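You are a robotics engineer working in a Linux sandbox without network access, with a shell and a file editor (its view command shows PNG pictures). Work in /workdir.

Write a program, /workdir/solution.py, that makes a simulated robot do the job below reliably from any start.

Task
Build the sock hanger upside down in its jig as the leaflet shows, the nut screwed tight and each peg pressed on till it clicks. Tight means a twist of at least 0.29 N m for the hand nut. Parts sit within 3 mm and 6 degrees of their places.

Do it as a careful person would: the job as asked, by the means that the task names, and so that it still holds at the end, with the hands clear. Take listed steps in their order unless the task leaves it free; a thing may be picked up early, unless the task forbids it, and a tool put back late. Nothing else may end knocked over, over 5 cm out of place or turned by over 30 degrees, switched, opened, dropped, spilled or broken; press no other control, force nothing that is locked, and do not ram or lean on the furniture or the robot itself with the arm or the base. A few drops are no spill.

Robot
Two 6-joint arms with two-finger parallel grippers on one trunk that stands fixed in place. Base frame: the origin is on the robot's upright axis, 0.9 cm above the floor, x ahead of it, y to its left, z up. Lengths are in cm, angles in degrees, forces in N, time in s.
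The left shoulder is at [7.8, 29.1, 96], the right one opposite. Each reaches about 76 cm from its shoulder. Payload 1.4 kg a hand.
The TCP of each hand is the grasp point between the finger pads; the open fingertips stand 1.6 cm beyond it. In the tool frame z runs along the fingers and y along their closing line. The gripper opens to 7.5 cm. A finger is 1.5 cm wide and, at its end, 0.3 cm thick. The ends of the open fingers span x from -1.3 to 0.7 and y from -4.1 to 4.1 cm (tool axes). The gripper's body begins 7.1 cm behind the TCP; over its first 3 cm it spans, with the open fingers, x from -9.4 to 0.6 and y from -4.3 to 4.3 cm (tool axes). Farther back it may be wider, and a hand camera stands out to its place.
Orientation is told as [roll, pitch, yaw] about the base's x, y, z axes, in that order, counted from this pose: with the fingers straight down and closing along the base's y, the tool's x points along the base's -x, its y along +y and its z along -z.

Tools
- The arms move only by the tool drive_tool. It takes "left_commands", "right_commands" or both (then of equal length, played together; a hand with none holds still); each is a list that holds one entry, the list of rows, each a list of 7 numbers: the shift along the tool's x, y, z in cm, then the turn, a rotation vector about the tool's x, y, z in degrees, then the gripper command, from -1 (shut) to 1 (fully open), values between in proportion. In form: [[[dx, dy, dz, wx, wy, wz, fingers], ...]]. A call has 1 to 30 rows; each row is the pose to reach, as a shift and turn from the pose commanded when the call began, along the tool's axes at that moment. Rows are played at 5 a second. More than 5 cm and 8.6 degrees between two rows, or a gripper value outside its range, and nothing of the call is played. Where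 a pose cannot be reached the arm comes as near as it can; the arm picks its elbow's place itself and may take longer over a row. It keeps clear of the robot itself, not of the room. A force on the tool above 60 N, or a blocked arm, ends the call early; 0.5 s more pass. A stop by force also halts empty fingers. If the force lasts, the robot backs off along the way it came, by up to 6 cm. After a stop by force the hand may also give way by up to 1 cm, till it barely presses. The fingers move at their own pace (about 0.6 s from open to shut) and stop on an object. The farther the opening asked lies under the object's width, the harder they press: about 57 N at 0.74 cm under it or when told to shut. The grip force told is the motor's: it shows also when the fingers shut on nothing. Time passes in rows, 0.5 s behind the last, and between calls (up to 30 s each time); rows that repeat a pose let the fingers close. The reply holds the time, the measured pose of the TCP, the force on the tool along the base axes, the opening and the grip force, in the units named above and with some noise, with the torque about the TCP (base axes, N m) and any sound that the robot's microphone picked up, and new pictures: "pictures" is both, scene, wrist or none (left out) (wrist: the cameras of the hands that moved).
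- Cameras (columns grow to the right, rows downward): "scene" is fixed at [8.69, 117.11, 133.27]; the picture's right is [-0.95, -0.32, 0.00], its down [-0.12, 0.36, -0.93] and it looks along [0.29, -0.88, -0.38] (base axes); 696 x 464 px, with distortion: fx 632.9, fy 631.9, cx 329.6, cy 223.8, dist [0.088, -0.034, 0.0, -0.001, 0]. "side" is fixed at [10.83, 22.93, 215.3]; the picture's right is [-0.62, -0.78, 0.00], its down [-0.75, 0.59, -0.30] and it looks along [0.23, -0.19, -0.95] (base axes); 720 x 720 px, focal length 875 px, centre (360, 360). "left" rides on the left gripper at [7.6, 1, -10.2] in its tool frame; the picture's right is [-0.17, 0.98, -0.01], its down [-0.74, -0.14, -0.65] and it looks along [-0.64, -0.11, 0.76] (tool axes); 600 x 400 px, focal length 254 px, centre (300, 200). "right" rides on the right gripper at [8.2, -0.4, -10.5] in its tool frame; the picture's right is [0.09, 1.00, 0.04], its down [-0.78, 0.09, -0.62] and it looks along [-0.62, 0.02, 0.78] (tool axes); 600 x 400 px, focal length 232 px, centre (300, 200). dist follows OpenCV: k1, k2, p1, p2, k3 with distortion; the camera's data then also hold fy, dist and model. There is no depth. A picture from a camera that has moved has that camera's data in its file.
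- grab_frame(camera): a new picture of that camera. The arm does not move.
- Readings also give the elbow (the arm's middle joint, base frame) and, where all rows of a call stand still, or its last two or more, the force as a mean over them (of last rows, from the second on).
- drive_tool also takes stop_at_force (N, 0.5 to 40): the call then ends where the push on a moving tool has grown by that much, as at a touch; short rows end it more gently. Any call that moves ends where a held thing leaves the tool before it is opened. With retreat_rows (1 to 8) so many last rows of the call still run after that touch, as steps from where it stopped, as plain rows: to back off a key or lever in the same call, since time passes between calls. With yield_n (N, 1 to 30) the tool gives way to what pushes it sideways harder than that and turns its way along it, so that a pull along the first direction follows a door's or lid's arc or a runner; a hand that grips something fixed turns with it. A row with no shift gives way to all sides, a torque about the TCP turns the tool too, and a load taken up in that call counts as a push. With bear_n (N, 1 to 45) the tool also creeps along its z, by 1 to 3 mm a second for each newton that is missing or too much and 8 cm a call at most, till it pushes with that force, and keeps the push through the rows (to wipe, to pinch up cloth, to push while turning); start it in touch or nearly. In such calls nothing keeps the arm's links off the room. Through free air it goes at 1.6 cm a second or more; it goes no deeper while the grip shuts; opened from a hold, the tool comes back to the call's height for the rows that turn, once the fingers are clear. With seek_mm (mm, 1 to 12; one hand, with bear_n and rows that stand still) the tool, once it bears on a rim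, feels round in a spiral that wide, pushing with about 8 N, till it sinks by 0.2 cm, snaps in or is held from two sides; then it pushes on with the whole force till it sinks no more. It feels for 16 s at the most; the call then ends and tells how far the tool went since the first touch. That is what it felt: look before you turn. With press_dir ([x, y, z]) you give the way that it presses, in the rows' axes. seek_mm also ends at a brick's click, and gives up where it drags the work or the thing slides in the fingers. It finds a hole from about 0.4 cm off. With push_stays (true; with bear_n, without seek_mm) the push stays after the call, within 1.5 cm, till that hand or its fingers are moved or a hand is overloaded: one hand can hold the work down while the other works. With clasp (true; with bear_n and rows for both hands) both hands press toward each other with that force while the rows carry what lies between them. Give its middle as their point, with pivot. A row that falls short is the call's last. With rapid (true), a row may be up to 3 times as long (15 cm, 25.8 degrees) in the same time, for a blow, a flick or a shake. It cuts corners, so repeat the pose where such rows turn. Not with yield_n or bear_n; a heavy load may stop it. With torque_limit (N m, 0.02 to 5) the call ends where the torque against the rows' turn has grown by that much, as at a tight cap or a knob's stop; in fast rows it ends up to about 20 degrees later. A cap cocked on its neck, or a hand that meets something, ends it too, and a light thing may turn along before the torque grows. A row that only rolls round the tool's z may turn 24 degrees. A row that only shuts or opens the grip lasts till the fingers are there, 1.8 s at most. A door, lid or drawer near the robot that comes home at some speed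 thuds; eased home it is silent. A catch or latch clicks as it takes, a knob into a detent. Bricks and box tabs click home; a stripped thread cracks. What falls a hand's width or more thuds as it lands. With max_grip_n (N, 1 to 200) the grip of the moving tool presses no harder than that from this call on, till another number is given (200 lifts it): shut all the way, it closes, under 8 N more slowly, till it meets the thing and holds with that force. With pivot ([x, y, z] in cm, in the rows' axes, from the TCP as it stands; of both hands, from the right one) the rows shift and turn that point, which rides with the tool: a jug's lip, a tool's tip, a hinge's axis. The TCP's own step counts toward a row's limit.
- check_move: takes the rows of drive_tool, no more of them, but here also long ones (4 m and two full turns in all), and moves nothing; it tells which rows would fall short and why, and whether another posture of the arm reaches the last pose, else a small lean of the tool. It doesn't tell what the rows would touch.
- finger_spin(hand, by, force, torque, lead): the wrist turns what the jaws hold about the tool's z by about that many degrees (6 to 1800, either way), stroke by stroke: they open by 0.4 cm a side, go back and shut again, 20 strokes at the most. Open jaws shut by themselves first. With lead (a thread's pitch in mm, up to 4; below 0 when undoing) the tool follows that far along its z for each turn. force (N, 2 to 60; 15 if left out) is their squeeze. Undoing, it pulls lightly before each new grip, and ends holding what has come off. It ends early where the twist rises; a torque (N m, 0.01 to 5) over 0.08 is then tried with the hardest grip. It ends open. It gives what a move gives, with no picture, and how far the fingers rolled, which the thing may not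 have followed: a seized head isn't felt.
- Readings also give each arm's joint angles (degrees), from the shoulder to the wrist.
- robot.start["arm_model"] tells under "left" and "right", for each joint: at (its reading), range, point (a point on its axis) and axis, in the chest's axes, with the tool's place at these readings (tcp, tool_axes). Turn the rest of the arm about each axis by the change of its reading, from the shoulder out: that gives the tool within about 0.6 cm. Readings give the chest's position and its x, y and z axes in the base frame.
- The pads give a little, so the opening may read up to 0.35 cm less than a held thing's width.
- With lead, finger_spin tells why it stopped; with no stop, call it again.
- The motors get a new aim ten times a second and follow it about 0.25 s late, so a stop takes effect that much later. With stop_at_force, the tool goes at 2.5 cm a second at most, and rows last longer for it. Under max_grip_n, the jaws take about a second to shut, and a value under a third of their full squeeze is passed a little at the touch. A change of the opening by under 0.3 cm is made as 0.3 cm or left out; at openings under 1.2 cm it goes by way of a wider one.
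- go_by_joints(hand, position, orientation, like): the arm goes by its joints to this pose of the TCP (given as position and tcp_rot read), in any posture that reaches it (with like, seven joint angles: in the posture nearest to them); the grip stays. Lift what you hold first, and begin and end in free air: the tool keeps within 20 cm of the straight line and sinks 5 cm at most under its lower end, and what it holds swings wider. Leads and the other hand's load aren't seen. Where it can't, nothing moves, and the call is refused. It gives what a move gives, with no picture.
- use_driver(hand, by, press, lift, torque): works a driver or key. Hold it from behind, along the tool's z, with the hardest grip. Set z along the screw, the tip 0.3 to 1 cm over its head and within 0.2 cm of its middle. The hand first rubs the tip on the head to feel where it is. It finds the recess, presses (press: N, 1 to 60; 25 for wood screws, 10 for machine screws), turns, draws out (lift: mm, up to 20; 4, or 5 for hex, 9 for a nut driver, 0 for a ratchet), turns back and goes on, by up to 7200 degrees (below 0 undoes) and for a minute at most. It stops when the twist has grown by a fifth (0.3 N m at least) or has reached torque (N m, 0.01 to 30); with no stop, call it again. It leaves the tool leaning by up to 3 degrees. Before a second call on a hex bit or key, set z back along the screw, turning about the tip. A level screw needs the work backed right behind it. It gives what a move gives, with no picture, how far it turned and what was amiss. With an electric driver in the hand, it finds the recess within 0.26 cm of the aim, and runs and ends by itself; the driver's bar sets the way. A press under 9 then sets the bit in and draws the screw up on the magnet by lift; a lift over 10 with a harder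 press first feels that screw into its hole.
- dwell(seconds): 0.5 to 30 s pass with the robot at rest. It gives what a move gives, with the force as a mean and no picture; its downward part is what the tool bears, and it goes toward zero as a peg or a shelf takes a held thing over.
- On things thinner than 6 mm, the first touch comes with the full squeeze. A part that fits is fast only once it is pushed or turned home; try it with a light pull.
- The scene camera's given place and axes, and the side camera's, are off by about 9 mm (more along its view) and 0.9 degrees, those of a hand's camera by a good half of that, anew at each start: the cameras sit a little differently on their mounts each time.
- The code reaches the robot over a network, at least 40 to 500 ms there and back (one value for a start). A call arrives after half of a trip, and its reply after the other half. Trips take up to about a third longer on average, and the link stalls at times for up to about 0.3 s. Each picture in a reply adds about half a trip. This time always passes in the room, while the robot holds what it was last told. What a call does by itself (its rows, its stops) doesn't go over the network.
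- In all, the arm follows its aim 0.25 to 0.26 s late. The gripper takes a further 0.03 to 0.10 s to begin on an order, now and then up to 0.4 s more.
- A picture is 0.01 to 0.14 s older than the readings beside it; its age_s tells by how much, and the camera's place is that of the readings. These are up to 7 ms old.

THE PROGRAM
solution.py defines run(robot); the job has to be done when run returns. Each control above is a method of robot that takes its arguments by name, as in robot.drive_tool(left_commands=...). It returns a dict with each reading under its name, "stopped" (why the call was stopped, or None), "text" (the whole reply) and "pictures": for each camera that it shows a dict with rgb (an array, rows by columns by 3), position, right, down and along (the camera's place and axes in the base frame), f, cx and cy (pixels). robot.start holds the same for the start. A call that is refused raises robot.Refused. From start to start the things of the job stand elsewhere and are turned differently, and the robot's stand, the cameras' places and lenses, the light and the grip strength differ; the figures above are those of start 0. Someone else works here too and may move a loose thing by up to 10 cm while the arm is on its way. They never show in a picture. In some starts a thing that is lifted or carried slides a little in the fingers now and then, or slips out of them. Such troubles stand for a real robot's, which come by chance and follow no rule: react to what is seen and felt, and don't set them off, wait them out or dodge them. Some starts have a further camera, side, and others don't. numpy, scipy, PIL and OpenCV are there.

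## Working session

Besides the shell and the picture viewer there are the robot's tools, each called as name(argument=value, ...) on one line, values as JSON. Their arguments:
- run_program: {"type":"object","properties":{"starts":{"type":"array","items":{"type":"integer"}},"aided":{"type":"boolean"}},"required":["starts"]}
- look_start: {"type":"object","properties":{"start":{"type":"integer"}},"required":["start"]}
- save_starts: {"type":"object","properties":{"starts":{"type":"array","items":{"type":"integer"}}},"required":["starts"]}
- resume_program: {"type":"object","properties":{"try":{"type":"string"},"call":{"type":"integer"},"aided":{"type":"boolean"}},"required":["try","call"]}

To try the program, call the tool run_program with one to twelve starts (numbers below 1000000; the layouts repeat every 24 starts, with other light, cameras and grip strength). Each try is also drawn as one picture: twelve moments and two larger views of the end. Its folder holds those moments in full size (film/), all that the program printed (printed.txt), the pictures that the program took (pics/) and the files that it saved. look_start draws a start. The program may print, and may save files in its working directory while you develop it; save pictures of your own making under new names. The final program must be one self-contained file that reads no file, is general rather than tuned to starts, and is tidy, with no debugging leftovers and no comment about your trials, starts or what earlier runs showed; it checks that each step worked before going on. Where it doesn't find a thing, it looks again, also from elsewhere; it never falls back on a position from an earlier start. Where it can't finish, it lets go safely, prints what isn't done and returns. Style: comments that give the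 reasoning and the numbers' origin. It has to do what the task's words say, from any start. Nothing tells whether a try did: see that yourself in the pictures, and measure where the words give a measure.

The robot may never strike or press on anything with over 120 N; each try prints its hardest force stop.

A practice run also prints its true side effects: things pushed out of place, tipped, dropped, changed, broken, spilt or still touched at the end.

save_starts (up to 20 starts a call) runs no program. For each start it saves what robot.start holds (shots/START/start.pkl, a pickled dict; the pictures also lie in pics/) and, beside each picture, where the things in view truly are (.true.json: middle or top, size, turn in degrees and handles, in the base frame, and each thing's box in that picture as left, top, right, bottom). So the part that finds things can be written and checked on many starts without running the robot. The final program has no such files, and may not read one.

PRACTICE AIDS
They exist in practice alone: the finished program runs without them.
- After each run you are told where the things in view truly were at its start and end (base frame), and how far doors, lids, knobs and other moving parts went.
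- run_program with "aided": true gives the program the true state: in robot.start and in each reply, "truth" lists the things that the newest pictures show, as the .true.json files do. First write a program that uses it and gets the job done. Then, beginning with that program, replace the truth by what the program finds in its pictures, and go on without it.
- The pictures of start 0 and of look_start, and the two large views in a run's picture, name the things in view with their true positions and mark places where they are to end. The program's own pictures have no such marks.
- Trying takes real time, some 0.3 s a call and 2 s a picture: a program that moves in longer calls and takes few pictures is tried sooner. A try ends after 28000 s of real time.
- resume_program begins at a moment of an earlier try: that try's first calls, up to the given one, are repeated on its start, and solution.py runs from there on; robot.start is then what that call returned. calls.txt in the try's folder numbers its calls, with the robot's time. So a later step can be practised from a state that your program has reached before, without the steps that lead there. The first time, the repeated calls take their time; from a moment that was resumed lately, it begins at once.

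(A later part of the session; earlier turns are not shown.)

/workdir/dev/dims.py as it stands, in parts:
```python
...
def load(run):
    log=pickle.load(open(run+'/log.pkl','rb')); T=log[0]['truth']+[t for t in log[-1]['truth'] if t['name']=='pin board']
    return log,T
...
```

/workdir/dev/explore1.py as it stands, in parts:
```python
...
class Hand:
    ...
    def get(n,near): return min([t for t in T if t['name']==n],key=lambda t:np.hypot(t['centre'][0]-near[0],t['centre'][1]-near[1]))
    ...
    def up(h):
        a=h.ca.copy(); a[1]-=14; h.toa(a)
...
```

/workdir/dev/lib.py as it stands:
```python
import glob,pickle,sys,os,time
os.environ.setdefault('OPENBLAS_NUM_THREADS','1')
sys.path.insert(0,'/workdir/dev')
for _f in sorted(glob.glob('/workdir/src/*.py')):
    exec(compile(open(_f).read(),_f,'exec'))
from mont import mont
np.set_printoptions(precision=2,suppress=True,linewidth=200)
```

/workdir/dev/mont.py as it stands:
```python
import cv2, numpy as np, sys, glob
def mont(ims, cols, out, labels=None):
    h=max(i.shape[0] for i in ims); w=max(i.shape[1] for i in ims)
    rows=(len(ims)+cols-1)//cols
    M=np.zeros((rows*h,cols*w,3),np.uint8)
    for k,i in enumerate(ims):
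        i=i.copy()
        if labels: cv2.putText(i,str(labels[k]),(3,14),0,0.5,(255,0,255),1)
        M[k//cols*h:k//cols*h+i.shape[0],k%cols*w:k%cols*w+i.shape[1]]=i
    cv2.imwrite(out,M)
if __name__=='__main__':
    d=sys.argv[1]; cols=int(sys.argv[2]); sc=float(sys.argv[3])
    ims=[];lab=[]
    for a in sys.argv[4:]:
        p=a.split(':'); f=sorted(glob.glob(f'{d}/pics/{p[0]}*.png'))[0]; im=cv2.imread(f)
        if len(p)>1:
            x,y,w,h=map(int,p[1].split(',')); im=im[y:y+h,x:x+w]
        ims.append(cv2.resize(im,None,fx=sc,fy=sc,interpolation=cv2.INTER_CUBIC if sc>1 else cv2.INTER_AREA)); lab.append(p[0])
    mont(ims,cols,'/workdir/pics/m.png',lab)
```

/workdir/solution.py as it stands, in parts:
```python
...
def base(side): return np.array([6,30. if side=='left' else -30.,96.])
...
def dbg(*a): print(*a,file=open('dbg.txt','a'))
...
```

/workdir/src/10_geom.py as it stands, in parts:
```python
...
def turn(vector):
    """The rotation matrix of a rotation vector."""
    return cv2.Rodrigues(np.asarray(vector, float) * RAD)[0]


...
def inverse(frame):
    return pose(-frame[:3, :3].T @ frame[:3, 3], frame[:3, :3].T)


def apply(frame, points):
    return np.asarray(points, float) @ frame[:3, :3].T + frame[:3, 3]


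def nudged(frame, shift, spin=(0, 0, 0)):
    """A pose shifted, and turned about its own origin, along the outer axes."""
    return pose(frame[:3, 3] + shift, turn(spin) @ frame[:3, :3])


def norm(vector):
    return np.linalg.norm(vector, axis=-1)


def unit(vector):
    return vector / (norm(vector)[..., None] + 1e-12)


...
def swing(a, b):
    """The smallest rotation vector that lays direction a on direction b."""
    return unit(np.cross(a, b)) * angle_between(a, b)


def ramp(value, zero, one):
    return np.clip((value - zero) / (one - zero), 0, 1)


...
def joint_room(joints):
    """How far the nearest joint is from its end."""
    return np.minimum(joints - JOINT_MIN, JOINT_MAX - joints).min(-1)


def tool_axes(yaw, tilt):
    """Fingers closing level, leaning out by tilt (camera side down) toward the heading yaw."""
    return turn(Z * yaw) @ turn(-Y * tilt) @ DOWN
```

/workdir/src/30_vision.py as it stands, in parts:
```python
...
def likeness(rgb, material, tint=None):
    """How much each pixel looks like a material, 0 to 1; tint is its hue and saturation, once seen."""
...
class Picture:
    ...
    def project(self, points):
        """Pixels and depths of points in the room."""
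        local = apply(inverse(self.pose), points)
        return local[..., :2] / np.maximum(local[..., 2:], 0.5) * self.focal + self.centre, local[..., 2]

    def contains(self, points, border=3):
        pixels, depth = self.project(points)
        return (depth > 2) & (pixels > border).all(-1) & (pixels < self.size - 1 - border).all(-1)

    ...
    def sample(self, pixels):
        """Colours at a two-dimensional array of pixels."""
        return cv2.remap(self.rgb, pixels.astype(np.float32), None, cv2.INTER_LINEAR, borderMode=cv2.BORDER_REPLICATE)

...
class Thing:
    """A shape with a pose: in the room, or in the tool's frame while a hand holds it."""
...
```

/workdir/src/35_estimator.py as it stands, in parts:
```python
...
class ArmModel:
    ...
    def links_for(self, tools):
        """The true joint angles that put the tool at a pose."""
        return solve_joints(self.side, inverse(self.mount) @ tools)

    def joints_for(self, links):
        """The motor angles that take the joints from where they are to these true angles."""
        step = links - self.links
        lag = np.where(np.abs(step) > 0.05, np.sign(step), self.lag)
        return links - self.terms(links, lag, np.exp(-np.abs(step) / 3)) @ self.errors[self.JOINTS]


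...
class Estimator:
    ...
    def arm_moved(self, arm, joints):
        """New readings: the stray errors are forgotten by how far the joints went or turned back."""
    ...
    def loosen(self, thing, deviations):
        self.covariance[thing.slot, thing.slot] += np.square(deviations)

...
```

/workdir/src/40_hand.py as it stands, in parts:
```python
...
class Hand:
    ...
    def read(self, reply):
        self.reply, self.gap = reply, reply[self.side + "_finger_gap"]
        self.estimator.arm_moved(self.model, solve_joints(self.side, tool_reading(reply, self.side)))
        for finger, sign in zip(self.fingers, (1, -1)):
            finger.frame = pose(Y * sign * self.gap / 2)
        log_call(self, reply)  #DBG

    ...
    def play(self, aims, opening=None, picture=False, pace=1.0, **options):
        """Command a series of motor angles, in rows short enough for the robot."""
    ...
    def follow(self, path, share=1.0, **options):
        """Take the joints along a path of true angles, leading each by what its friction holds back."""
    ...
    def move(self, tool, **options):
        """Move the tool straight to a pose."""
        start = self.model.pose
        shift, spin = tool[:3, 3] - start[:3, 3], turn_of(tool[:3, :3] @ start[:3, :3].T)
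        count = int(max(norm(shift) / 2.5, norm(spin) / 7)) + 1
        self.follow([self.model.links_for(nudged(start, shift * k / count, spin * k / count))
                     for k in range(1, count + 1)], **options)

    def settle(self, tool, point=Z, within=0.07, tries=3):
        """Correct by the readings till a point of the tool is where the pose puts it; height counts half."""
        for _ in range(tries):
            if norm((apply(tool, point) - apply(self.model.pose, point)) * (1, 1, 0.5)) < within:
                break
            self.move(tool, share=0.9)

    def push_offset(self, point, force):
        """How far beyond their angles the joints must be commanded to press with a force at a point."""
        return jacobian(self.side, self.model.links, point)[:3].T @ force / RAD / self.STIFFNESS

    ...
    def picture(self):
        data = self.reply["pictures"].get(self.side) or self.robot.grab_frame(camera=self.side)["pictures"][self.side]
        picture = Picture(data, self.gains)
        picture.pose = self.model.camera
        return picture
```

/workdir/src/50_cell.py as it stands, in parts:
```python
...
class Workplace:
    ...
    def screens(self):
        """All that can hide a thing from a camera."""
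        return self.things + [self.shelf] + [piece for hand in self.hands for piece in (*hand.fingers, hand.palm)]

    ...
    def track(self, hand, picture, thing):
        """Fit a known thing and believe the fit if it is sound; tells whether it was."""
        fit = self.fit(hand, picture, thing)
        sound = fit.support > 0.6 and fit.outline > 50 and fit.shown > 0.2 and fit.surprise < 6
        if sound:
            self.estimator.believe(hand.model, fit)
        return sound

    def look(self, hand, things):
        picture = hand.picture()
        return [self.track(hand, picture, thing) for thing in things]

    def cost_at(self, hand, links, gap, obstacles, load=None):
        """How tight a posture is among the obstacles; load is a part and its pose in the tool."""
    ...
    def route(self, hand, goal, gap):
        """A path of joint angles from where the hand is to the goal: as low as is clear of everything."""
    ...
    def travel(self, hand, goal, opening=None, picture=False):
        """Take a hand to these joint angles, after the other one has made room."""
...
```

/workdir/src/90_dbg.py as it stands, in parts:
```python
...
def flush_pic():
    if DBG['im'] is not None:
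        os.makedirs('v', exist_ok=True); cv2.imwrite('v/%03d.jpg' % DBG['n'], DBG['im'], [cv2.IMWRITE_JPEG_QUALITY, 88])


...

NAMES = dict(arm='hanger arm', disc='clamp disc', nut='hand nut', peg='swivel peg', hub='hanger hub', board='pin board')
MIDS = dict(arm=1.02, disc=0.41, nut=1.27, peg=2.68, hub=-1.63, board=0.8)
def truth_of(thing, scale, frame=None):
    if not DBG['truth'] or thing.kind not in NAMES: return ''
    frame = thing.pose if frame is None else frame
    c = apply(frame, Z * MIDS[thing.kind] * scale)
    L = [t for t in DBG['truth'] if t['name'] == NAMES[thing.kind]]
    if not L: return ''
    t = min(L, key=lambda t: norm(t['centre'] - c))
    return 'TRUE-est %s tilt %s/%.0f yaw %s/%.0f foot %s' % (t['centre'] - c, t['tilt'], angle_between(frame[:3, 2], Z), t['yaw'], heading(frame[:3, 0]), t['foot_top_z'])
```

```bash
cd /workdir && cat > src/60_plan.py <<'E'
# ---------------------------------------------------------------------------
# Planning. The arms reach far only with the fingers leaning outward, and a
# lying peg has to end upright, so one grip often can't take a part to its
# seat. Then the part is laid on a free spot and gripped anew, by either hand.
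# ---------------------------------------------------------------------------

PAD = np.array([(x, 0, z) for z in np.arange(-0.5, 1.6, 0.1) for x in np.arange(0.5, -0.7 + 0.845 * (z - 1.58), -0.1)])
SPARE = 1.3  # the fingers open this much wider than a part
# A lying peg's level frame (x toward its jaws, z up) in its own, where x is the side that is up.
LYING = pose(axes=np.array([Z, -Y, X]).T)


class Grasp:
    """A tool pose in a part's frame, with the pads' patch between two heights centred on x."""

    def __init__(self, x, low, high, yaw, tilt, width, cost, final=True, frame=np.eye(4)):
        axes = tool_axes(yaw, tilt)
        pad = PAD @ axes.T
        lift = low - pad[:, 2].min() + 0.08
        middle = pad[pad[:, 2] + lift < high].mean(0)
        self.tool = frame @ pose((x - middle[0], -middle[1], lift), axes)
        self.width, self.final = width, final
        self.cost = cost + 0.4 * ((tilt - 10) / 40)**2
        self.label = (x, low, yaw, tilt)  #DBG


def grasps_for(kind):
    tilts = (-32, -24, -12, 0, 12, 24, 34, 44)
    if kind == "arm":
        body = [Grasp(x, 0.22, ARM_HEIGHT, yaw, tilt, 2 * ARM_HALF_WIDTH, cost + 0.3 * (yaw != 0), abs(x) < 3)
                for x, cost in ((-2.4, 0), (0.6, 0.7), (-4.2, 1.5), (3.6, 1.5)) for yaw in (0, 180) for tilt in tilts]
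        return body + [Grasp(ARM_STUDS["yellow"], ARM_HEIGHT + 0.15, ARM_HEIGHT + STUD_HEIGHT, yaw, tilt, 2 * STUD_RADIUS, 6, False)
                       for yaw in (-120, -90, -60, 60, 90, 120) for tilt in (20, 32, 44)]
    if kind == "peg":
        across = [Grasp(x, low, 0.6, yaw, tilt, 2 * PEG_RADIUS, cost, low < -0.3 and x > 2.5, LYING)
                  for x, low, cost in ((2.85, -0.47, 0), (3.7, -0.42, 1.0), (0.8, -0.55, 2.0), (2.6, 0.15, 6.0))
                  for yaw in (0, 180) for tilt in tilts + (-38, 48)]
        return across + [Grasp(PEG_LENGTH / 2, -0.32, 0.4, yaw, tilt, PEG_LENGTH, 3, False, LYING)
                         for yaw in (90, -90) for tilt in (0, 20, 34, 44)]
    width, high = (2 * DISC_RADIUS, DISC_HEIGHT) if kind == "disc" else (2 * NUT_RADIUS, 1.3)
    return [Grasp(0, 0.2 if kind == "disc" else 0.3, high, 0, tilt, width, 0) for tilt in tilts]


GRASPS = {kind: grasps_for(kind) for kind in PARTS}


def all_round(frame, step=15):
    return [frame @ pose(axes=turn(Z * yaw)) for yaw in range(0, 360, step)]


def bearings(part):
    """The frames that a loose part's grasps may refer to: any for a round part; a peg's roll is left out."""
    if part.kind == "peg":
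        along = part.pose[:3, 2]
        level = unit(np.cross(along, Z))
        return [pose(part.position, np.array([np.cross(level, along), level, along]).T)]
    return [part.pose] if part.kind == "arm" else all_round(part.pose)


class Leg:
    """One carry: a hand grips a part and takes it to a seat, or to a spot on the table if seat is None."""

    def __init__(self, cost, hand, part, bearing, grasp, end, seat):
        self.cost, self.hand, self.part, self.bearing = cost, hand, part, bearing
        self.grasp, self.end, self.seat = grasp, end, seat


class Planner:
    REGRIP = 4.0  # the cost of laying a part down on the way

    def __init__(self, place):
        self.place = place

    def spots(self, part, start):
        """Poses on the bare table, inside the ground that the kit was found on, with their costs."""
        place, scale = self.place, self.place.scale
        free = np.zeros((240, 240), np.uint8)  # a map in centimetres with the robot in its middle
        cv2.fillConvexPoly(free, cv2.convexHull(np.int32(place.ground + 120.5)), 1)
        free = cv2.dilate(free, np.ones((3, 3), np.uint8))
        for thing in place.things:
            if thing is not part:
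                for corners in thing.shape.corners:
                    cv2.fillConvexPoly(free, cv2.convexHull(np.int32(apply(thing.pose, corners * scale)[:, :2] + 120.5)), 0)
        free = cv2.distanceTransform(free, cv2.DIST_L2, 5)
        rest = {"peg": turn(Y * 3) @ LYING[:3, :3].T}.get(part.kind, np.eye(3))
        cloud = CLOUDS[part.kind] * scale
        grid = np.array(list(itertools.product(range(20, 70, 4), range(-68, 69, 4))))
        frames, costs = [], []
        for yaw in range(0, 360, 30):
            axes = turn(Z * yaw) @ rest
            points = cloud @ axes.T
            origins = grid - points[:, :2].mean(0)
            cells = np.int32(origins[:, None] + points[:, :2] + 120.5)
            for origin, room in zip(origins, free[cells[..., 1], cells[..., 0]].min(1)):
                if room > 1.9:
                    frames.append(pose((*origin, place.table - points[:, 2].min()), axes))
                    costs.append(4 / min(room, 7))
        return frames, costs

    def cost_of(self, hand, tool, width, obstacles, rises):
        """The cost of coming down on a pose from above and shutting the fingers there."""
        worst = 0.0
        for rise, gap in [(0, width + SPARE), (0, width)] + [(rise, width + SPARE) for rise in rises]:
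            links = hand.model.links_for(nudged(tool, Z * rise))
            if joint_room(hand.model.joints_for(links)) < 2:
                return math.inf
            worst = max(worst, self.place.cost_at(hand, links, min(gap, hand.OPEN), obstacles))
            if worst == math.inf:
                break
        return worst

    def plan(self, part, seats, relays, ghosts=(), direct=True):
        """The first leg of the cheapest way to one of the seats, or None.

        Costs start as reach alone; the costly check for room is made only for what lies on the best way so far.
        """
        place = self.place
        starts = bearings(part)
        goals = [(seat, frame) for seat in seats
                 for frame in ([seat.pose(place.scale)] if part.kind == "arm" else all_round(seat.pose(place.scale)))]
        spots, spot_costs = self.spots(part, starts[0]) if relays else ([], [])
        frames = np.array(starts + [frame for _, frame in goals] + spots)
        is_start, is_goal = np.arange(len(starts)), len(starts) + np.arange(len(goals))
        is_spot = np.arange(is_goal[-1] + 1, len(frames))
        grasps = GRASPS[part.kind]
        grips = list(itertools.product(place.hands, grasps))
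        tools = frames[:, None] @ np.array([grasp.tool for grasp in grasps])
        links = np.concatenate([hand.model.links_for(tools) for hand in place.hands], 1)
        room = joint_room(links)
        costs = np.where(room < 2, np.inf, 6 / np.clip(room, 2, 25) + 1.5 * ramp(np.abs(links[..., 4]), 45, 80))
        costs += [grasp.cost / 2 for _, grasp in grips]
        costs[is_goal] += np.array([[seat.cost] for seat, _ in goals]) + [0 if grasp.final else np.inf for _, grasp in grips]
        costs[is_spot] += np.reshape(spot_costs, (-1, 1))
        guess = 0.9  # what the table under the fingertips costs at the least
        costs += guess
        checked = set()
        for _ in range(400):
            way = self.cheapest(costs, is_start, is_goal, is_spot, direct)
            if way is None:
                return None
            fresh = [step for step in way if step not in checked]
            if not fresh:
                (start, grip), (end, _) = way[:2]
                hand, grasp = grips[grip]
                total = sum(costs[step] for step in way) + self.REGRIP * (len(way) / 2 - 1)
                seat = goals[end - len(starts)][0] if len(way) == 2 else None
                self.way = [(grips[g][0].side[0], grips[g][1].label, frames[f][:2, 3].round(), round(float(costs[f, g]), 1)) for f, g in way]  #DBG
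                return Leg(total, hand, part, start, grasp, frames[end] @ grasp.tool, seat)
            for frame, grip in fresh:
                hand, grasp = grips[grip]
                obstacles = place.obstacles(hand, part) + ([] if frame in is_goal else list(ghosts))
                rises = (1.6,) if frame in is_goal else (1.5, 3.5)
                costs[frame, grip] += self.cost_of(hand, frames[frame] @ grasp.tool, grasp.width * place.scale, obstacles, rises) - guess
                checked.add((frame, grip))
        return None

    def cheapest(self, costs, starts, goals, spots, direct):
        """The cheapest chain of (frame, grip) pairs from a start to a goal, with up to three regrips."""
        grips = np.arange(costs.shape[1])
        first, last = starts[costs[starts].argmin(0)], goals[costs[goals].argmin(0)]
        to_go, stages, best, way = costs[last, grips], [], math.inf, None
        for regrips in range(4 if len(spots) else 1):
            if regrips:
                onward = costs[spots] + to_go
                via = costs[spots] + onward.min(1)[:, None] + self.REGRIP
                to_go = via.min(0)
                stages.insert(0, (via.argmin(0), onward.argmin(1)))
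            totals = costs[first, grips] + to_go
            if totals.min() < best and (regrips or direct):
                best, grip = totals.min(), totals.argmin()
                way = [(first[grip], grip)]
                for spot_of, grip_of in stages:
                    spot = spot_of[grip]
                    way += [(spots[spot], grip), (spots[spot], grip_of[spot])]
                    grip = grip_of[spot]
                way.append((last[grip], grip))
        return way


class Seat:
    """A part's place on the thing that carries it."""

    def __init__(self, kind, material, base, frame, cost=0.0):
        self.kind, self.material, self.base, self.frame, self.cost = kind, material, base, frame, cost
        self.part = None

    def pose(self, scale):
        return self.base.pose @ pose(self.frame[:3, 3] * scale, self.frame[:3, :3])


E
cat > dev/build.py <<'E'
import glob,sys,re
final='final' in sys.argv
extra=[a for a in sys.argv[1:] if a.endswith('.py')]
out=[]
for f in sorted(glob.glob('/workdir/src/*.py'))+extra:
    if final and '_dbg' in f: continue
    for l in open(f):
        if final and l.rstrip().endswith('#DBG'): continue
        out.append(l)
s=''.join(out).rstrip()+'\n'
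compile(s,'solution.py','exec')
open('/workdir/solution.py','w').write(s); print(s.count('\n'),'lines')
E
cat > dev/exp_truth.py <<'E'


def from_truth(W, truth, hubt=None):
    E = W.estimator
    A = [t for t in truth if t['name'] == 'hanger arm']; tz = min(a['foot_top_z'][0] for a in A); E.scale = sc = A[0]['size'][0] / 14.4; E.covariance[0, 0] = 0.004**2
    h = hubt or [t for t in truth if t['name'] == 'hanger hub'][0]
    W.jig = Thing('jig', SHAPES['jig'], 'wood', pose([*h['centre'][:2], tz], turn(Z * (h['yaw'] + 45)))); E.put(W.jig, [.03, .03, .03, .01, .01, .3])
    W.hub = Thing('hub', SHAPES['hub'], 'white', W.jig.pose @ pose(Z * DECK * sc)); W.hub.mounted = True; E.put(W.hub, [.1, .1, .05, .1, .1, 1], W.jig)
    pegs = []
    for t in truth:
        c = np.array(t['centre']); n = t['name']; f = pose([*c[:2], t['foot_top_z'][0]], turn(Z * t['yaw'])); sg = [.05, .05, .04, .05, .05, .5]
        for kind, mat in (('arm', 'teal'), ('disc', 'orange'), ('nut', 'dark'), ('board', 'wood')):
            if n == NAMES[kind]: E.put(Thing(kind, SHAPES[kind], mat, f), sg)
        if n == 'swivel peg': pegs.append(t)
    W.ground = np.vstack([apply(t.pose, np.vstack(t.shape.corners) * sc)[:, :2] for t in E.things] + [[t['centre'][:2] for t in pegs]])
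    return pegs


def peg_from_truth(W, hand, pic, t):
    c = np.array(t['centre']); best = None
    if not pic.contains(c, 15): return
    for mat in ('yellow', 'blue', 'red'):
        if likeness(pic.sample(pic.project(c[None, None] + np.random.randn(1, 40, 3) * .3)[0]), mat).mean() < 0.25: continue
        for k in range(4):
            ax = turn(Z * (t['yaw'] + 90 * k)) @ turn(Y * t['tilt'])
            for ax in (ax, ax @ turn(Z * 90)):
                t2 = Thing('peg', SHAPES['peg'], mat, pose(c - ax[:, 2] * 2.68 * W.scale, ax)); f = W.estimator.fit(hand.model, pic, t2, W.screens(), np.array([.05, .05, .05, 1, 1, 1]))
                if f.shown > 0.8 and (best is None or f.support > best.support): best = f
    if best and best.support > 0.75:
        W.estimator.put(best.thing, [.08, .08, .08, 2, 2, 2]); return best.thing
E
cat > dev/exp1.py <<'E'


def pick(W, leg):
    hand, part, grasp = leg.hand, leg.part, leg.grasp
    dbg('PICK', part.kind, part.material, hand.side, grasp.label, part.position)
    tool = lambda: bearings(part)[leg.bearing] @ grasp.tool
    W.travel(hand, hand.model.links_for(nudged(tool(), Z * 3.5)), grasp.width * W.scale + SPARE, True)
    W.look(hand, hand.fingers + [part, W.jig])
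    hand.move(nudged(tool(), Z * 1.4)); hand.settle(nudged(tool(), Z * 1.3), within=0.2)
    W.look(hand, [part])
    hand.move(tool()); hand.settle(tool(), within=0.1)
    dbg('  at grasp err', hand.model.pose[:3, 3] - tool()[:3, 3], truth_of(part, W.scale))
    hand.grip(0); hand.grip(0)
    part.frame, part.holder, hand.held = inverse(hand.model.pose) @ part.pose, hand.model, part
    W.estimator.put(part, [.15, .15, .15, 3, 3, 3])
    hand.move(nudged(hand.model.pose, Z * 3.5), picture=True)
    W.look(hand, [part]); dbg('  lifted gap', hand.gap, truth_of(part, W.scale))


def seat_tool(W, leg, rise, off=(0, 0, 0)):
    part = leg.part; goal = leg.seat.pose(W.scale)
    if part.kind != 'arm':
        now = (leg.end @ part.frame)[:3, :3]; goal = pose(goal[:3, 3], turn(swing(now[:, 2], goal[:3, 2])) @ now)
    return nudged(goal, Z * rise + off) @ inverse(part.frame)


def miss(W, leg):
    p = X * ARM_HOLE * W.scale if leg.part.kind == 'arm' else 0 * X
    return apply(leg.part.pose, p) - apply(leg.seat.pose(W.scale), p)


def hover(W, leg, rise, off=np.zeros(3)):
    hand, part = leg.hand, leg.part
    W.travel(hand, hand.model.links_for(seat_tool(W, leg, rise + 1.0, off)), picture=True)
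    W.estimator.loosen(part, [.05, .02, .05, .3, 2, .3])
    W.look(hand, [part, leg.seat.base, W.jig])
    p = apply(part.frame, X * ARM_HOLE * W.scale if part.kind == 'arm' else 0 * X)
    for i in range(3):
        hand.move(seat_tool(W, leg, rise, off)); hand.settle(seat_tool(W, leg, rise, off), p)
        W.look(hand, [part, leg.seat.base]); dbg('  hover', miss(W, leg), truth_of(part, W.scale))
        if norm((miss(W, leg) - off)[:2]) < 0.08: break


def release(W, leg, mounted=True):
    hand, part = leg.hand, leg.part
    hand.play([hand.model.joints]); fr = part.pose
    hand.grip(leg.grasp.width * W.scale + SPARE); hand.grip(hand.opening)
    part.frame, part.holder, hand.held, part.mounted = fr, None, None, mounted
    W.estimator.put(part, [.1, .1, .2, 2, 2, 2])
    hand.move(nudged(hand.model.pose, Z * 3.5), picture=True)
    W.look(hand, [W.hub, part])
    dbg('  released', miss(W, leg) if mounted else '', truth_of(part, W.scale), '| hub', truth_of(W.hub, W.scale))
    if mounted: leg.seat.part = part


def press(W, leg, forces):
    hand, part = leg.hand, leg.part
    for F in forces:
        hand.play([hand.model.joints + hand.push_offset(part.position if part.kind != 'arm' else apply(hand.model.pose, Z), -Z * F)])
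        dbg('  press', F, miss(W, leg), truth_of(part, W.scale))
        if 'click' in hand.reply['text']: break


def bring(W, P, parts, seats):
    for i in range(5):
        legs = [l for l in (P.plan(p, seats, False) for p in parts) if l and l.cost < 12] or [l for l in (P.plan(p, seats, True) for p in parts) if l]
        leg = min(legs, key=lambda l: l.cost); dbg('PLAN', leg.cost, leg.seat is not None)
        pick(W, leg)
        if leg.seat: return leg
        W.travel(leg.hand, leg.hand.model.links_for(nudged(leg.end, Z * 2))); leg.hand.move(nudged(leg.end, Z * .1)); leg.hand.settle(nudged(leg.end, Z * .1), within=0.15); release(W, leg, False)
        parts = [leg.part]


def save(W, name, *more):
    rb = W.hands[0].robot
    for h in W.hands: h.robot = None
    import types
    m = sys.modules.setdefault(Thing.__module__, types.ModuleType(Thing.__module__))
    for k, v in globals().items():
        if isinstance(v, type) and v.__module__ == Thing.__module__: setattr(m, k, v)
    pickle.dump((W, *more), open(name + '.pkl', 'wb')); dbg('SAVED', name, 'clock', DBG['clock'])
    for h in W.hands: h.robot = rb


def restore(robot, path):
    import types
    m = sys.modules.setdefault(Thing.__module__, types.ModuleType(Thing.__module__))
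    for k, v in globals().items():
        if isinstance(v, type) and v.__module__ == Thing.__module__: setattr(m, k, v)
    W, *more = pickle.load(open(path, 'rb'))
    for h in W.hands: h.robot = robot
    return (W, *more)


def begin(robot):
    W = Workplace(robot); L, R = W.hands
    T = robot.start['truth']
    for h in W.hands: W.look(h, h.fingers)
    if not any(t['name'] == 'hanger hub' for t in T):
        R.play([R.aim], picture=True); T = T + [t for t in R.reply['truth'] if t['name'] == 'hanger hub']
    pegs = from_truth(W, T)
    for h, sg in ((L, 1), (R, -1)):
        for p, yaw, tilt in (((34, 25 * sg, 97), -40 * sg, 0), ((45, 12 * sg, 97), -20 * sg, 25), ((48, 35 * sg, 95), 20 * sg, 20)):
            h.follow([h.model.links_for(pose(p, tool_axes(yaw, tilt)))], picture=True)
            pic = h.picture()
            for t in list(W.things): W.track(h, pic, t)
            pegs = [t for t in pegs if not peg_from_truth(W, h, pic, t)]
        W.travel(h, h.park)
    dbg('pegs missed', len(pegs), [a.errors for a in W.estimator.arms])
    return W


def loose(W, kind, mat=None):
    return [t for t in W.things if t.kind == kind and not t.mounted and mat in (None, t.material)]
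E
cat > dev/exp1_run.py <<'E'


def run(robot):
    try:
        W = begin(robot); P = Planner(W)
        seats = [Seat('arm', 'teal', W.hub, pose(axes=turn(Z * 90 * k)) @ pose(X * (PIN_RADIUS - ARM_HOLE))) for k in range(4)]
        for k in range(4):
            leg = bring(W, P, loose(W, 'arm'), [s for s in seats if not s.part])
            hover(W, leg, 1.5)
            for rise in (0.8, 0.05):
                leg.hand.move(seat_tool(W, leg, rise)); dbg('  down', rise, miss(W, leg), truth_of(leg.part, W.scale))
            press(W, leg, [6])
            release(W, leg)
        save(W, 'arms', seats)
        leg = bring(W, P, loose(W, 'disc'), [Seat('disc', 'orange', W.hub, pose(Z * ARM_HEIGHT))])
        hover(W, leg, 2.5)
        for rise in (1.6, 0.8, 0.05):
            leg.hand.move(seat_tool(W, leg, rise)); dbg('  down', rise, miss(W, leg), truth_of(leg.part, W.scale))
        release(W, leg)
        save(W, 'disc', seats)
    finally:
        flush_pic()
E
python dev/build.py dev/exp_truth.py dev/exp1.py dev/exp1_run.py
cat > dev/offline.py <<'E'
exec(open('/workdir/dev/lib.py').read())
for f in ('exp_truth','exp1'): exec(open(f'/workdir/dev/{f}.py').read())
DBG['on']=False
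class FakeRobot:
    def __init__(s,n): s.start=pickle.load(open(f'/workdir/shots/{n}/start.pkl','rb'))
AT=pickle.load(open('/workdir/dev/alltruth.pkl','rb'))
if __name__=='__main__':
  for n in (3,0):
    W=Workplace(FakeRobot(n)); from_truth(W,AT[n]); P=Planner(W)
    for h in W.hands: W.estimator.arm_moved(h.model,h.park.copy())
    seats = [Seat('arm', 'teal', W.hub, pose(axes=turn(Z * 90 * k)) @ pose(X * (PIN_RADIUS - ARM_HOLE))) for k in range(4)]
    for s in seats:
        t=time.time(); l=P.plan(loose(W,'arm')[0],[s],True); print(l and round(l.cost,1),l and P.way,time.time()-t)
    t=time.time(); print(W.route(l.hand,l.hand.model.links_for(nudged(l.end,Z*3)),3),time.time()-t)
E
python dev/offline.py
```

```text
1431 lines
1.8 [('l', (-2.4, 0.22, 0, 44), array([32., 18.]), 1.3), ('l', (-2.4, 0.22, 0, 44), array([ 52., -18.]), 0.5)] 0.09022808074951172
9.6 [('r', (-2.4, 0.22, 180, 24), array([32., 18.]), 1.3), ('r', (-2.4, 0.22, 180, 24), array([ 52., -36.]), 2.1), ('r', (-2.4, 0.22, 0, 12), array([ 52., -36.]), 2.0), ('r', (-2.4, 0.22, 0, 12), array([51., -6.]), 0.2)] 0.05386662483215332
1.7 [('r', (-2.4, 0.22, 180, 24), array([32., 18.]), 1.3), ('r', (-2.4, 0.22, 180, 24), array([39., -6.]), 0.4)] 0.03880143165588379
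1.7 [('r', (-2.4, 0.22, 180, 24), array([32., 18.]), 1.3), ('r', (-2.4, 0.22, 180, 24), array([ 40., -19.]), 0.4)] 0.03918051719665527
[array([ 18.18,  16.06,  22.91,  29.91,  11.67, -27.64])] 0.026538372039794922
1.5 [('l', (-2.4, 0.22, 0, 34), array([39., 27.]), 1.2), ('l', (-2.4, 0.22, 0, 34), array([58.,  1.]), 0.3)] 0.044226884841918945
1.5 [('l', (-2.4, 0.22, 0, 24), array([39., 27.]), 1.1), ('l', (-2.4, 0.22, 0, 24), array([57., 14.]), 0.4)] 0.03663301467895508
10.3 [('l', (-2.4, 0.22, 0, -24), array([39., 27.]), 1.1), ('l', (-2.4, 0.22, 0, -24), array([40., 28.]), 2.6), ('l', (-2.4, 0.22, 180, 12), array([40., 28.]), 2.2), ('l', (-2.4, 0.22, 180, 12), array([44., 12.]), 0.4)] 0.041956186294555664
1.4 [('l', (-2.4, 0.22, 0, 0), array([39., 27.]), 1.0), ('l', (-2.4, 0.22, 0, 0), array([46., -1.]), 0.4)] 0.0366358757019043
[array([-39.37,  60.99, -48.73,  77.73,  -0.  ,  87.63])] 0.031728267669677734
```

run_program(starts=[3,5], aided=true)

```text
start 3: the program crashed; ended at 193 s after 118 calls; force stops 0; side effects: none; picture: runs/010_start3/film.png
truly, at the start (base frame, cm): hanger arm middle [31.9, 18.1, 75.6], turned -89.0 degrees; hanger arm middle [41.1, 18.1, 75.6], turned 93.0 degrees; hanger arm middle [27.2, 2.9, 75.6], turned -84.0 degrees; hanger arm middle [38.6, 3.4, 75.6], turned 167.0 degrees; clamp disc middle [61.9, 6.8, 75.0], turned 38.0 degrees; swivel peg middle [38.4, -27.2, 75.3], turned -108.0 degrees; swivel peg middle [58.3, -43.1, 75.3], turned 177.0 degrees; swivel peg middle [51.4, -36.0, 75.7], turned -6.0 degrees; swivel peg middle [64.4, -17.1, 75.3], turned 169.0 degrees; swivel peg middle [63.9, -12.8, 75.3], turned 7.0 degrees; swivel peg middle [52.9, -52.1, 75.3], turned -111.0 degrees; swivel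 peg middle [29.8, -27.2, 75.3], turned 75.0 degrees; swivel peg middle [36.1, -32.9, 76.2], turned -38.0 degrees; hand nut middle [66.4, -32.5, 75.9], turned 64.0 degrees; swivel peg middle [32.5, -37.6, 75.3], turned 175.0 degrees; hanger hub middle [45.4, -12.1, 80.4], turned -87.0 degrees
truly, at the end (base frame, cm): hanger arm middle [39.8, 11.9, 75.6], turned 0.0 degrees; hanger arm middle [51.9, -17.9, 83.1], turned -42.0 degrees; hanger arm middle [39.1, -6.3, 83.1], turned 136.0 degrees; hanger arm middle [39.6, -18.6, 83.1], turned -132.0 degrees; clamp disc middle [61.9, 6.8, 75.0], turned 38.0 degrees; swivel peg middle [38.4, -27.2, 75.3], turned -108.0 degrees; swivel peg middle [58.3, -43.1, 75.3], turned 177.0 degrees; swivel peg middle [51.4, -36.0, 75.7], turned -6.0 degrees; swivel peg middle [64.4, -17.1, 75.3], turned 169.0 degrees; swivel peg middle [63.9, -12.8, 75.3], turned 7.0 degrees; swivel peg middle [52.9, -52.1, 75.3], turned -111.0 degrees; swivel peg middle [29.8, -27.2, 75.3], turned 75.0 degrees; swivel peg middle [36.1, -32.9, 76.2], turned -38.0 degrees; hand nut middle [66.4, -32.5, 75.9], turned 64.0 degrees; swivel peg middle [32.5, -37.6, 75.3], turned 175.0 degrees; hanger hub middle [45.4, -12.2, 80.4], turned -87.0 degrees
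Traceback (most recent call last):
  File "solution.py", line 1417, in run
    leg = bring(W, P, loose(W, 'arm'), [s for s in seats if not s.part])
  File "solution.py", line 1362, in bring
    leg = min(legs, key=lambda l: l.cost); dbg('PLAN', leg.cost, leg.seat is not None)
ValueError: min() iterable argument is empty

start 5: the program crashed; ended at 228 s after 169 calls; force stops 0; side effects: none; picture: runs/010_start5/film.png
truly, at the start (base frame, cm): hanger arm middle [21.6, 17.2, 74.8], turned -89.0 degrees; hanger arm middle [32.6, 8.6, 74.8], turned 7.0 degrees; hanger arm middle [39.1, 17.3, 74.8], turned -62.0 degrees; hanger arm middle [32.3, 27.8, 74.8], turned -90.0 degrees; clamp disc middle [55.8, -14.6, 74.1], turned -15.0 degrees; swivel peg middle [27.6, -40.9, 74.9], turned 177.0 degrees; swivel peg middle [56.8, -20.9, 74.5], turned 29.0 degrees; swivel peg middle [42.1, -36.6, 75.4], turned -56.0 degrees; swivel peg middle [53.5, -33.9, 74.5], turned -70.0 degrees; swivel peg middle [25.9, -14.6, 75.4], turned 179.0 degrees; swivel peg middle [26.5, -8.9, 75.5], turned -97.0 degrees; swivel peg middle [31.6, -50.7, 74.5], turned -101.0 degrees; swivel peg middle [47.3, -33.6, 74.9], turned 11.0 degrees; hand nut middle [26.3, -0.3, 76.0], turned 60.0 degrees; swivel peg middle [42.8, -40.8, 75.4], turned -24.0 degrees; hanger hub middle [38.9, -7.7, 79.9], turned -91.0 degrees
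truly, at the end (base frame, cm): hanger arm middle [32.1, -14.0, 82.8], turned -138.0 degrees; hanger arm middle [45.6, -14.8, 83.4], turned -46.0 degrees; hanger arm middle [32.6, -1.0, 82.8], turned 134.0 degrees; hanger arm middle [45.7, -1.2, 82.8], turned 44.0 degrees; clamp disc middle [55.8, -14.6, 74.1], turned -15.0 degrees; swivel peg middle [27.6, -40.9, 74.9], turned 177.0 degrees; swivel peg middle [56.8, -20.9, 74.5], turned 29.0 degrees; swivel peg middle [42.1, -36.6, 75.4], turned -56.0 degrees; swivel peg middle [53.5, -33.9, 74.5], turned -70.0 degrees; swivel peg middle [25.9, -14.6, 75.4], turned 179.0 degrees; swivel peg middle [26.5, -8.9, 75.5], turned -97.0 degrees; swivel peg middle [31.6, -50.7, 74.5], turned -101.0 degrees; swivel peg middle [47.3, -33.6, 74.9], turned 11.0 degrees; hand nut middle [26.3, -0.3, 76.0], turned 60.0 degrees; swivel peg middle [42.8, -40.8, 75.4], turned -24.0 degrees; hanger hub middle [39.0, -7.7, 79.9], turned -91.0 degrees
Traceback (most recent call last):
  File "solution.py", line 1424, in run
    leg = bring(W, P, loose(W, 'disc'), [Seat('disc', 'orange', W.hub, pose(Z * ARM_HEIGHT))])
  File "solution.py", line 1362, in bring
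    leg = min(legs, key=lambda l: l.cost); dbg('PLAN', leg.cost, leg.seat is not None)
ValueError: min() iterable argument is empty
```

```bash
cd /workdir && grep -n "PICK" runs/010_start5/dbg.txt | head; awk '/PICK/{n++} n==1' runs/010_start5/dbg.txt | cut -c1-200; grep -v "^   " runs/010_start5/dbg.txt | tail -n +14 | cut -c1-170
```

```text
52:PICK arm teal left (-2.4, 0.22, 0, 0) [32.3  27.84 73.7 ]
108:PICK arm teal left (-2.4, 0.22, 0, 0) [21.53 17.21 73.71]
163:PICK arm teal left (-0.765, 1.22, -120, 20) [32.61  8.62 73.64]
191:PICK arm teal left (-2.4, 0.22, 0, 24) [27.91 23.97 73.72]
246:PICK arm teal left (-2.4, 0.22, 0, -24) [39.14 17.29 73.66]
274:PICK arm teal left (-2.4, 0.22, 180, 0) [31.93 20.3  73.85]
PICK arm teal left (-2.4, 0.22, 0, 0) [32.3  27.84 73.7 ]
   . t24.9 l travel<pick [30.17 39.16 86.4 ] lag [-0.1  1.5  0.4 -1.2  0.1  1.2] F [-0.6, -0.3, 2.4] gap 2.81  
   . t26.9 l travel<pick [32.14 30.43 78.76] lag [-0.9  1.   0.9 -1.5  0.3  0.8] F [0.6, 0.6, 3.7] gap 2.81  
      v9 finger dark sup 0.65 out 226 shown 0.63 sur 3.8 [-0.08  0.1   0.1  -0.2  -0.29  0.4  -0.  ]
      v9 finger dark sup 0.65 out 227 shown 0.63 sur 3.5 [-0.05  0.09  0.07  0.23  0.18 -0.05  0.  ]
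      v9 arm teal sup 1.00 out 346 shown 1.00 sur 2.2 [-0.13  0.23 -0.11  0.45  0.22 -0.07  0.  ]
   . t28.3 l move<pick [31.92 30.48 76.72] lag [-0.5  1.4  0.2 -1.2  1.2  0.8] F [0.5, 0.4, 4.7] gap 2.81  
   . t29.4 l move<settle [32.41 30.49 76.84] lag [ 0.1  1.5 -1.2 -0.2  1.  -1. ] F [-5.7, 1.3, 1.4] gap 2.81  
      v10 arm teal sup 1.00 out 367 shown 1.00 sur 1.6 [-0.2   0.04 -0.04  0.19  0.21  0.07  0.  ]
   . t30.9 l move<pick [31.96 30.53 75.33] lag [-0.6  1.1  0.6 -1.6  1.1 -0.8] F [-0.8, 2.0, 4.7] gap 2.81  
   . t32.0 l move<settle [32.32 30.42 75.37] lag [-0.1 -1.5 -1.2 -0.7  1.   1.1] F [0.9, 0.4, -4.9] gap 2.81  
   . t33.0 l move<settle [32.22 30.48 75.43] lag [ 0.3 -1.5 -1.   1.1  0.5  1. ] F [-0.5, -0.8, -6.7] gap 2.81  
  at grasp err [-0.06 -0.03 -0.06] TRUE-est [-0.   -0.05  0.06] tilt 0/0 yaw -90.0/-90 foot [73.7, 75.9]
   . t34.3 l grip<pick<bring [32.24 30.49 75.44] lag [ 0.3 -1.4 -1.1  1.2  0.4  1. ] F [-1.4, 0.7, 0.6] gap 1.51  
   . t35.1 l grip<pick<bring [32.24 30.49 75.44] lag [ 0.3 -1.4 -1.1  1.2  0.4  1. ] F [-0.6, -0.3, -1.0] gap 1.51  
   . t36.6 l move<pick [32.35 30.47 78.86] lag [ 0.1 -1.7 -1.   1.4  0.2  0.3] F [0.9, 0.8, -5.4] gap 1.51  
      v11 arm teal sup 0.96 out 268 shown 0.67 sur 0.8 [-0.07 -0.03  0.08  0.11 -0.08  0.47  0.  ]
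  lifted gap 1.51 TRUE-est [-0.04  0.    0.05] tilt 0/0 yaw -89.0/-89 foot [77.2, 79.4]
   . t40.4 l travel<hover [43.2   4.83 85.11] lag [-0.3  1.3 -0.4  1.4 -0.7 -2.7] F [-11.5, 7.6, -0.2] gap 1.51  
   . t42.1 l travel<hover [43.28 -3.45 86.13] lag [-0.1  1.5 -1.   1.1 -0.6 -1.3] F [-13.3, 10.6, -2.2] gap 1.51  
      v12 arm teal sup 0.94 out 265 shown 0.67 sur 0.9 [-0.01 -0.01  0.02 -0.35  0.18 -0.26  0.  ]
      v12 hub white sup 0.98 out 341 shown 0.66 sur 2.6 [ 0.18 -0.33  0.25 -0.76 -0.55 -0.09  0.  ]
      v12 jig wood sup 0.96 out 534 shown 0.42 sur 2.2 [ 0.01  0.03 -0.06  0.01  0.1   0.06  0.  ]
   . t43.5 l move<hover [43.61 -3.31 84.85] lag [ 0.3  0.6  1.1 -1.5  1.1 -0.9] F [-1.9, 0.8, 1.9] gap 1.51  
   . t44.8 l move<settle [43.73 -3.18 84.64] lag [ 0.2 -1.5  0.5 -0.8  0.9  0.7] F [10.2, -9.2, 1.1] gap 1.51  
   . t45.8 l move<settle [43.62 -3.12 84.59] lag [ 0.2 -1.5 -1.4  1.5  0.4 -0.8] F [-2.8, 2.7, -4.5] gap 1.51  
   . t47.0 l move<settle [43.62 -3.14 84.88] lag [ 0.1 -1.4 -0.8  0.9 -1.   0.9] F [-2.1, 1.7, -2.9] gap 1.51  
      v13 arm teal sup 0.87 out 268 shown 0.67 sur 0.8 [ 0.   -0.    0.01 -0.1  -0.06 -0.05  0.  ]
      v13 hub white sup 0.96 out 345 shown 0.58 sur 1.7 [ 0.09 -0.08  0.12 -0.23 -0.19  0.1   0.  ]
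  hover [-0.11  0.03  1.46] TRUE-est [0.01 0.04 0.  ] tilt 1/0 yaw 44.0/44 foot [83.0, 85.4]
   . t48.3 l move<hover [43.72 -3.21 84.99] lag [ 0.3 -0.7 -0.7  0.5 -0.5  0.4] F [0.6, -1.2, -1.9] gap 1.51  
   . t49.5 l move<settle [43.38 -2.95 84.54] lag [ 0.2 -0.4 -0.   0.2 -0.3  0.2] F [-0.8, 0.8, -0.9] gap 1.51  
   . t50.5 l move<settle [43.79 -3.26 85.09] lag [ 0.1 -0.3 -0.1 -0.1 -0.2  0.1] F [-4.1, 1.0, -1.1] gap 1.51  
   . t51.7 l move<settle [43.89 -3.36 85.07] lag [ 0.2 -1.6  1.3 -1.2 -0.2  0.1] F [8.7, -7.2, 1.7] gap 1.51  
      v14 arm teal sup 0.92 out 268 shown 0.67 sur 1.2 [-0.   -0.    0.   -0.04 -0.01 -0.05 -0.  ]
      v14 hub white sup 0.97 out 333 shown 0.56 sur 2.2 [ 0.15 -0.13  0.1  -0.3  -0.32  0.02  0.  ]
  hover [ 0.13 -0.14  1.66] TRUE-est [-0.02  0.12 -0.01] tilt 1/1 yaw 44.0/44 foot [83.2, 85.6]
   . t53.0 l move<hover [43.69 -3.21 84.83] lag [ 0.3 -1.6  0.7 -0.4 -1.1 -0.8] F [7.6, -6.6, 0.5] gap 1.51  
   . t54.2 l move<settle [43.66 -3.18 84.84] lag [ 0.3 -0.8  0.7  1.1 -0.6  0.8] F [6.6, -5.4, 0.3] gap 1.51  
      v15 arm teal sup 0.85 out 268 shown 0.67 sur 0.4 [ 0.    0.    0.    0.02 -0.03 -0.01 -0.  ]
      v15 hub white sup 0.98 out 338 shown 0.57 sur 0.6 [-0.01  0.02 -0.01  0.04  0.06  0.06 -0.  ]
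  hover [ 0.04 -0.08  1.54] TRUE-est [-0.03  0.04  0.01] tilt 1/0 yaw 44.0/44 foot [83.1, 85.5]
   . t55.5 l move<run [43.63 -3.22 83.98] lag [ 0.3 -0.5  0.4 -1.  -0.8  0.5] F [7.7, -6.7, 1.9] gap 1.51  
  down 0.8 [-0.   -0.1   0.68] TRUE-est [-0.09  0.16 -0.01] tilt 0/0 yaw 44.0/44 foot [82.3, 84.5]
   . t56.6 l move<run [43.66 -3.22 83.49] lag [ 0.2  1.1  1.3 -1.8  1.1  1. ] F [-4.1, 3.4, 1.7] gap 1.51  
  down 0.05 [ 0.02 -0.1   0.18] TRUE-est [-0.01  0.17  0.08] tilt 0/0 yaw 44.0/44 foot [81.8, 84.1]
   . t57.4 l press<run<<module> [43.72 -3.16 83.35] lag [ 0.   1.9  1.2 -0.1  1.1 -0.1] F [1.4, -1.8, 4.7] gap 1.51  
  press 6 [ 0.09 -0.04  0.02] TRUE-est [0.02 0.11 0.11] tilt 0/0 yaw 44.0/44 foot [81.7, 84.0]
   . t58.3 l release<run<<module> [43.7 -3.2 83.4] lag [ 0.1  0.1 -0.  -0.   0.1  0.1] F [-6.5, 5.3, -0.4] gap 1.51  
   . t60.2 l grip<release<run [43.71 -3.21 83.39] lag [ 0.1  0.2 -0.1  0.1  0.2  0.1] F [-0.1, 0.0, 0.8] gap 2.91  
   . t61.0 l grip<release<run [43.71 -3.21 83.39] lag [ 0.1  0.2 -0.1  0.1  0.2  0.1] F [0.2, 0.9, 0.3] gap 2.91  
   . t62.5 l move<release [43.81 -3.29 87.07] lag [-0.   2.2 -1.9  2.1  0.  -0. ] F [-13.0, 9.5, -1.7] gap 2.91  
      v16 hub white sup 0.99 out 302 shown 0.60 sur 1.4 [-0.06 -0.06 -0.08  0.01  0.05 -0.03  0.  ]
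      v16 arm teal sup 1.00 out 334 shown 1.00 sur 2.6 [ 0.11  0.17  0.13 -2.22  2.1  -0.24 -0.  ]
  released [0.16 0.12 0.54] TRUE-est [-0.1  -0.06 -0.16] tilt 0/3 yaw 44.0/44 foot [81.7, 83.9] | hub TRUE-est [-0.02  0.02 -0.08] tilt 0/0 yaw -91.0/-46 foot [74.9, 84.9]
PLAN 3.9138759372935925 True
PICK arm teal left (-2.4, 0.22, 0, 0) [21.53 17.21 73.71]
  at grasp err [-0.01  0.02 -0.11] TRUE-est [ 0.07 -0.01  0.02] tilt 0/0 yaw -89.0/-89 foot [73.7, 75.9]
  lifted gap 1.51 TRUE-est [-0.06  0.04 -0.08] tilt 1/0 yaw -88.0/-88 foot [77.1, 79.4]
  hover [-0.08  0.11  1.52] TRUE-est [-0.09  0.07  0.02] tilt 1/0 yaw -136.0/-136 foot [83.1, 85.5]
  hover [-0.    0.12  0.83] TRUE-est [-0.14  0.06 -0.08] tilt 1/1 yaw -137.0/-136 foot [82.1, 84.6]
  hover [-0.39  0.29  1.14] TRUE-est [-0.06  0.08 -0.1 ] tilt 3/1 yaw -136.0/-136 foot [82.2, 85.1]
  down 0.8 [-0.27  0.28  1.12] TRUE-est [-0.16  0.08 -0.09] tilt 3/1 yaw -136.0/-136 foot [82.2, 85.1]
  down 0.05 [-0.25  0.28  1.08] TRUE-est [-0.18  0.08 -0.06] tilt 2/1 yaw -136.0/-136 foot [82.2, 85.1]
  press 6 [-0.3   0.33  0.98] TRUE-est [-0.13  0.03  0.05] tilt 2/1 yaw -136.0/-136 foot [82.2, 85.1]
  released [-0.05 -0.05  1.12] TRUE-est [ 0.01  0.18 -0.54] tilt 0/4 yaw -137.0/-137 foot [81.8, 84.0] | hub TRUE-est [-0.    0.12 -0.1 ] tilt 0/0 yaw -92.0/-46 foot [74.
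PLAN 14.443462650434046 False
PICK arm teal left (-0.765, 1.22, -120, 20) [32.61  8.62 73.64]
  at grasp err [ 0.07 -0.04 -0.02] TRUE-est [-0.    0.03  0.06] tilt 0/0 yaw 7.0/7 foot [73.7, 75.9]
  lifted gap 0.5 TRUE-est [-0.13  0.02  0.03] tilt 0/1 yaw 7.0/7 foot [76.9, 79.2]
  released  TRUE-est [ 0.19 -0.07  0.02] tilt 0/0 yaw 60.0/60 foot [73.7, 75.9] | hub TRUE-est [-0.01  0.1  -0.08] tilt 0/0 yaw -92.0/-46 foot [74.9, 84.9]
PLAN 2.1706994432935733 True
PICK arm teal left (-2.4, 0.22, 0, 24) [27.91 23.97 73.72]
  at grasp err [ 0.02 -0.01 -0.06] TRUE-est [ 0.19  0.08 -0.01] tilt 0/0 yaw 60.0/60 foot [73.7, 75.9]
  lifted gap 1.51 TRUE-est [ 0.02  0.23 -0.06] tilt 1/1 yaw 60.0/60 foot [77.2, 79.4]
  hover [-0.01 -0.19  1.34] TRUE-est [ 0.06 -0.13 -0.11] tilt 0/0 yaw -47.0/-46 foot [82.9, 85.1]
  hover [-0.19  0.03  1.46] TRUE-est [ 0.04 -0.14 -0.19] tilt 0/0 yaw -47.0/-46 foot [82.9, 85.2]
  hover [-0.02 -0.1   1.29] TRUE-est [ 0.07 -0.11 -0.06] tilt 0/0 yaw -47.0/-46 foot [82.9, 85.1]
  down 0.8 [ 0.02 -0.11  1.22] TRUE-est [ 0.05 -0.09 -0.1 ] tilt 0/0 yaw -47.0/-46 foot [82.8, 85.1]
  down 0.05 [ 0.19 -0.31  1.15] TRUE-est [ 0.1  -0.2  -0.02] tilt 1/1 yaw -47.0/-46 foot [82.8, 85.3]
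  press 6 [ 0.09 -0.26  1.01] TRUE-est [ 0.19 -0.15  0.14] tilt 1/1 yaw -47.0/-46 foot [82.8, 85.3]
  released [ 0.08 -0.17  1.34] TRUE-est [ 0.04 -0.07 -0.14] tilt 5/5 yaw -46.0/-46 foot [81.6, 85.1] | hub TRUE-est [-0.01  0.1  -0.09] tilt 0/0 yaw -91.0/-46 foot [74.9,
PLAN 10.657094478322573 False
PICK arm teal left (-2.4, 0.22, 0, -24) [39.14 17.29 73.66]
  at grasp err [-0.06 -0.03  0.02] TRUE-est [-0.03  0.01  0.07] tilt 0/0 yaw -62.0/-62 foot [73.7, 75.9]
  lifted gap 1.51 TRUE-est [-0.02 -0.01 -0.04] tilt 0/0 yaw -62.0/-62 foot [76.9, 79.2]
  released  TRUE-est [ 0.05  0.   -0.11] tilt 0/1 yaw -91.0/-91 foot [73.7, 75.9] | hub TRUE-est [-0.01  0.1  -0.09] tilt 0/0 yaw -91.0/-46 foot [74.9, 84.9]
PLAN 1.119680486126229 True
PICK arm teal left (-2.4, 0.22, 180, 0) [31.93 20.3  73.85]
  at grasp err [-0.07 -0.02 -0.13] TRUE-est [0.04 0.07 0.13] tilt 0/1 yaw -91.0/-91 foot [73.7, 75.9]
  lifted gap 1.51 TRUE-est [-0.09  0.04 -0.04] tilt 0/1 yaw -91.0/-91 foot [77.1, 79.4]
  hover [ 0.11 -0.08  1.54] TRUE-est [ 0.03  0.05 -0.01] tilt 0/1 yaw 134.0/134 foot [83.1, 85.3]
  hover [ 0.01 -0.08  1.56] TRUE-est [ 0.    0.03 -0.06] tilt 0/0 yaw 133.0/134 foot [83.1, 85.3]
  hover [-0.01  0.06  1.48] TRUE-est [0.05 0.02 0.  ] tilt 0/0 yaw 134.0/134 foot [83.0, 85.3]
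  down 0.8 [-0.04  0.01  0.89] TRUE-est [-0.02 -0.03  0.03] tilt 0/0 yaw 134.0/134 foot [82.4, 84.7]
  down 0.05 [ 0.08 -0.02  0.45] TRUE-est [-0.03 -0.   -0.  ] tilt 0/1 yaw 134.0/134 foot [82.0, 84.3]
  press 6 [ 0.09 -0.02  0.25] TRUE-est [ 0.06 -0.   -0.02] tilt 0/1 yaw 134.0/134 foot [81.8, 84.1]
  released [-0.03  0.05  0.19] TRUE-est [ 0.14 -0.09 -0.09] tilt 0/1 yaw 134.0/134 foot [81.7, 83.9] | hub TRUE-est [ 0.09 -0.   -0.09] tilt 0/0 yaw -91.0/-46 foot [74.9,
SAVED arms clock 227.8
```

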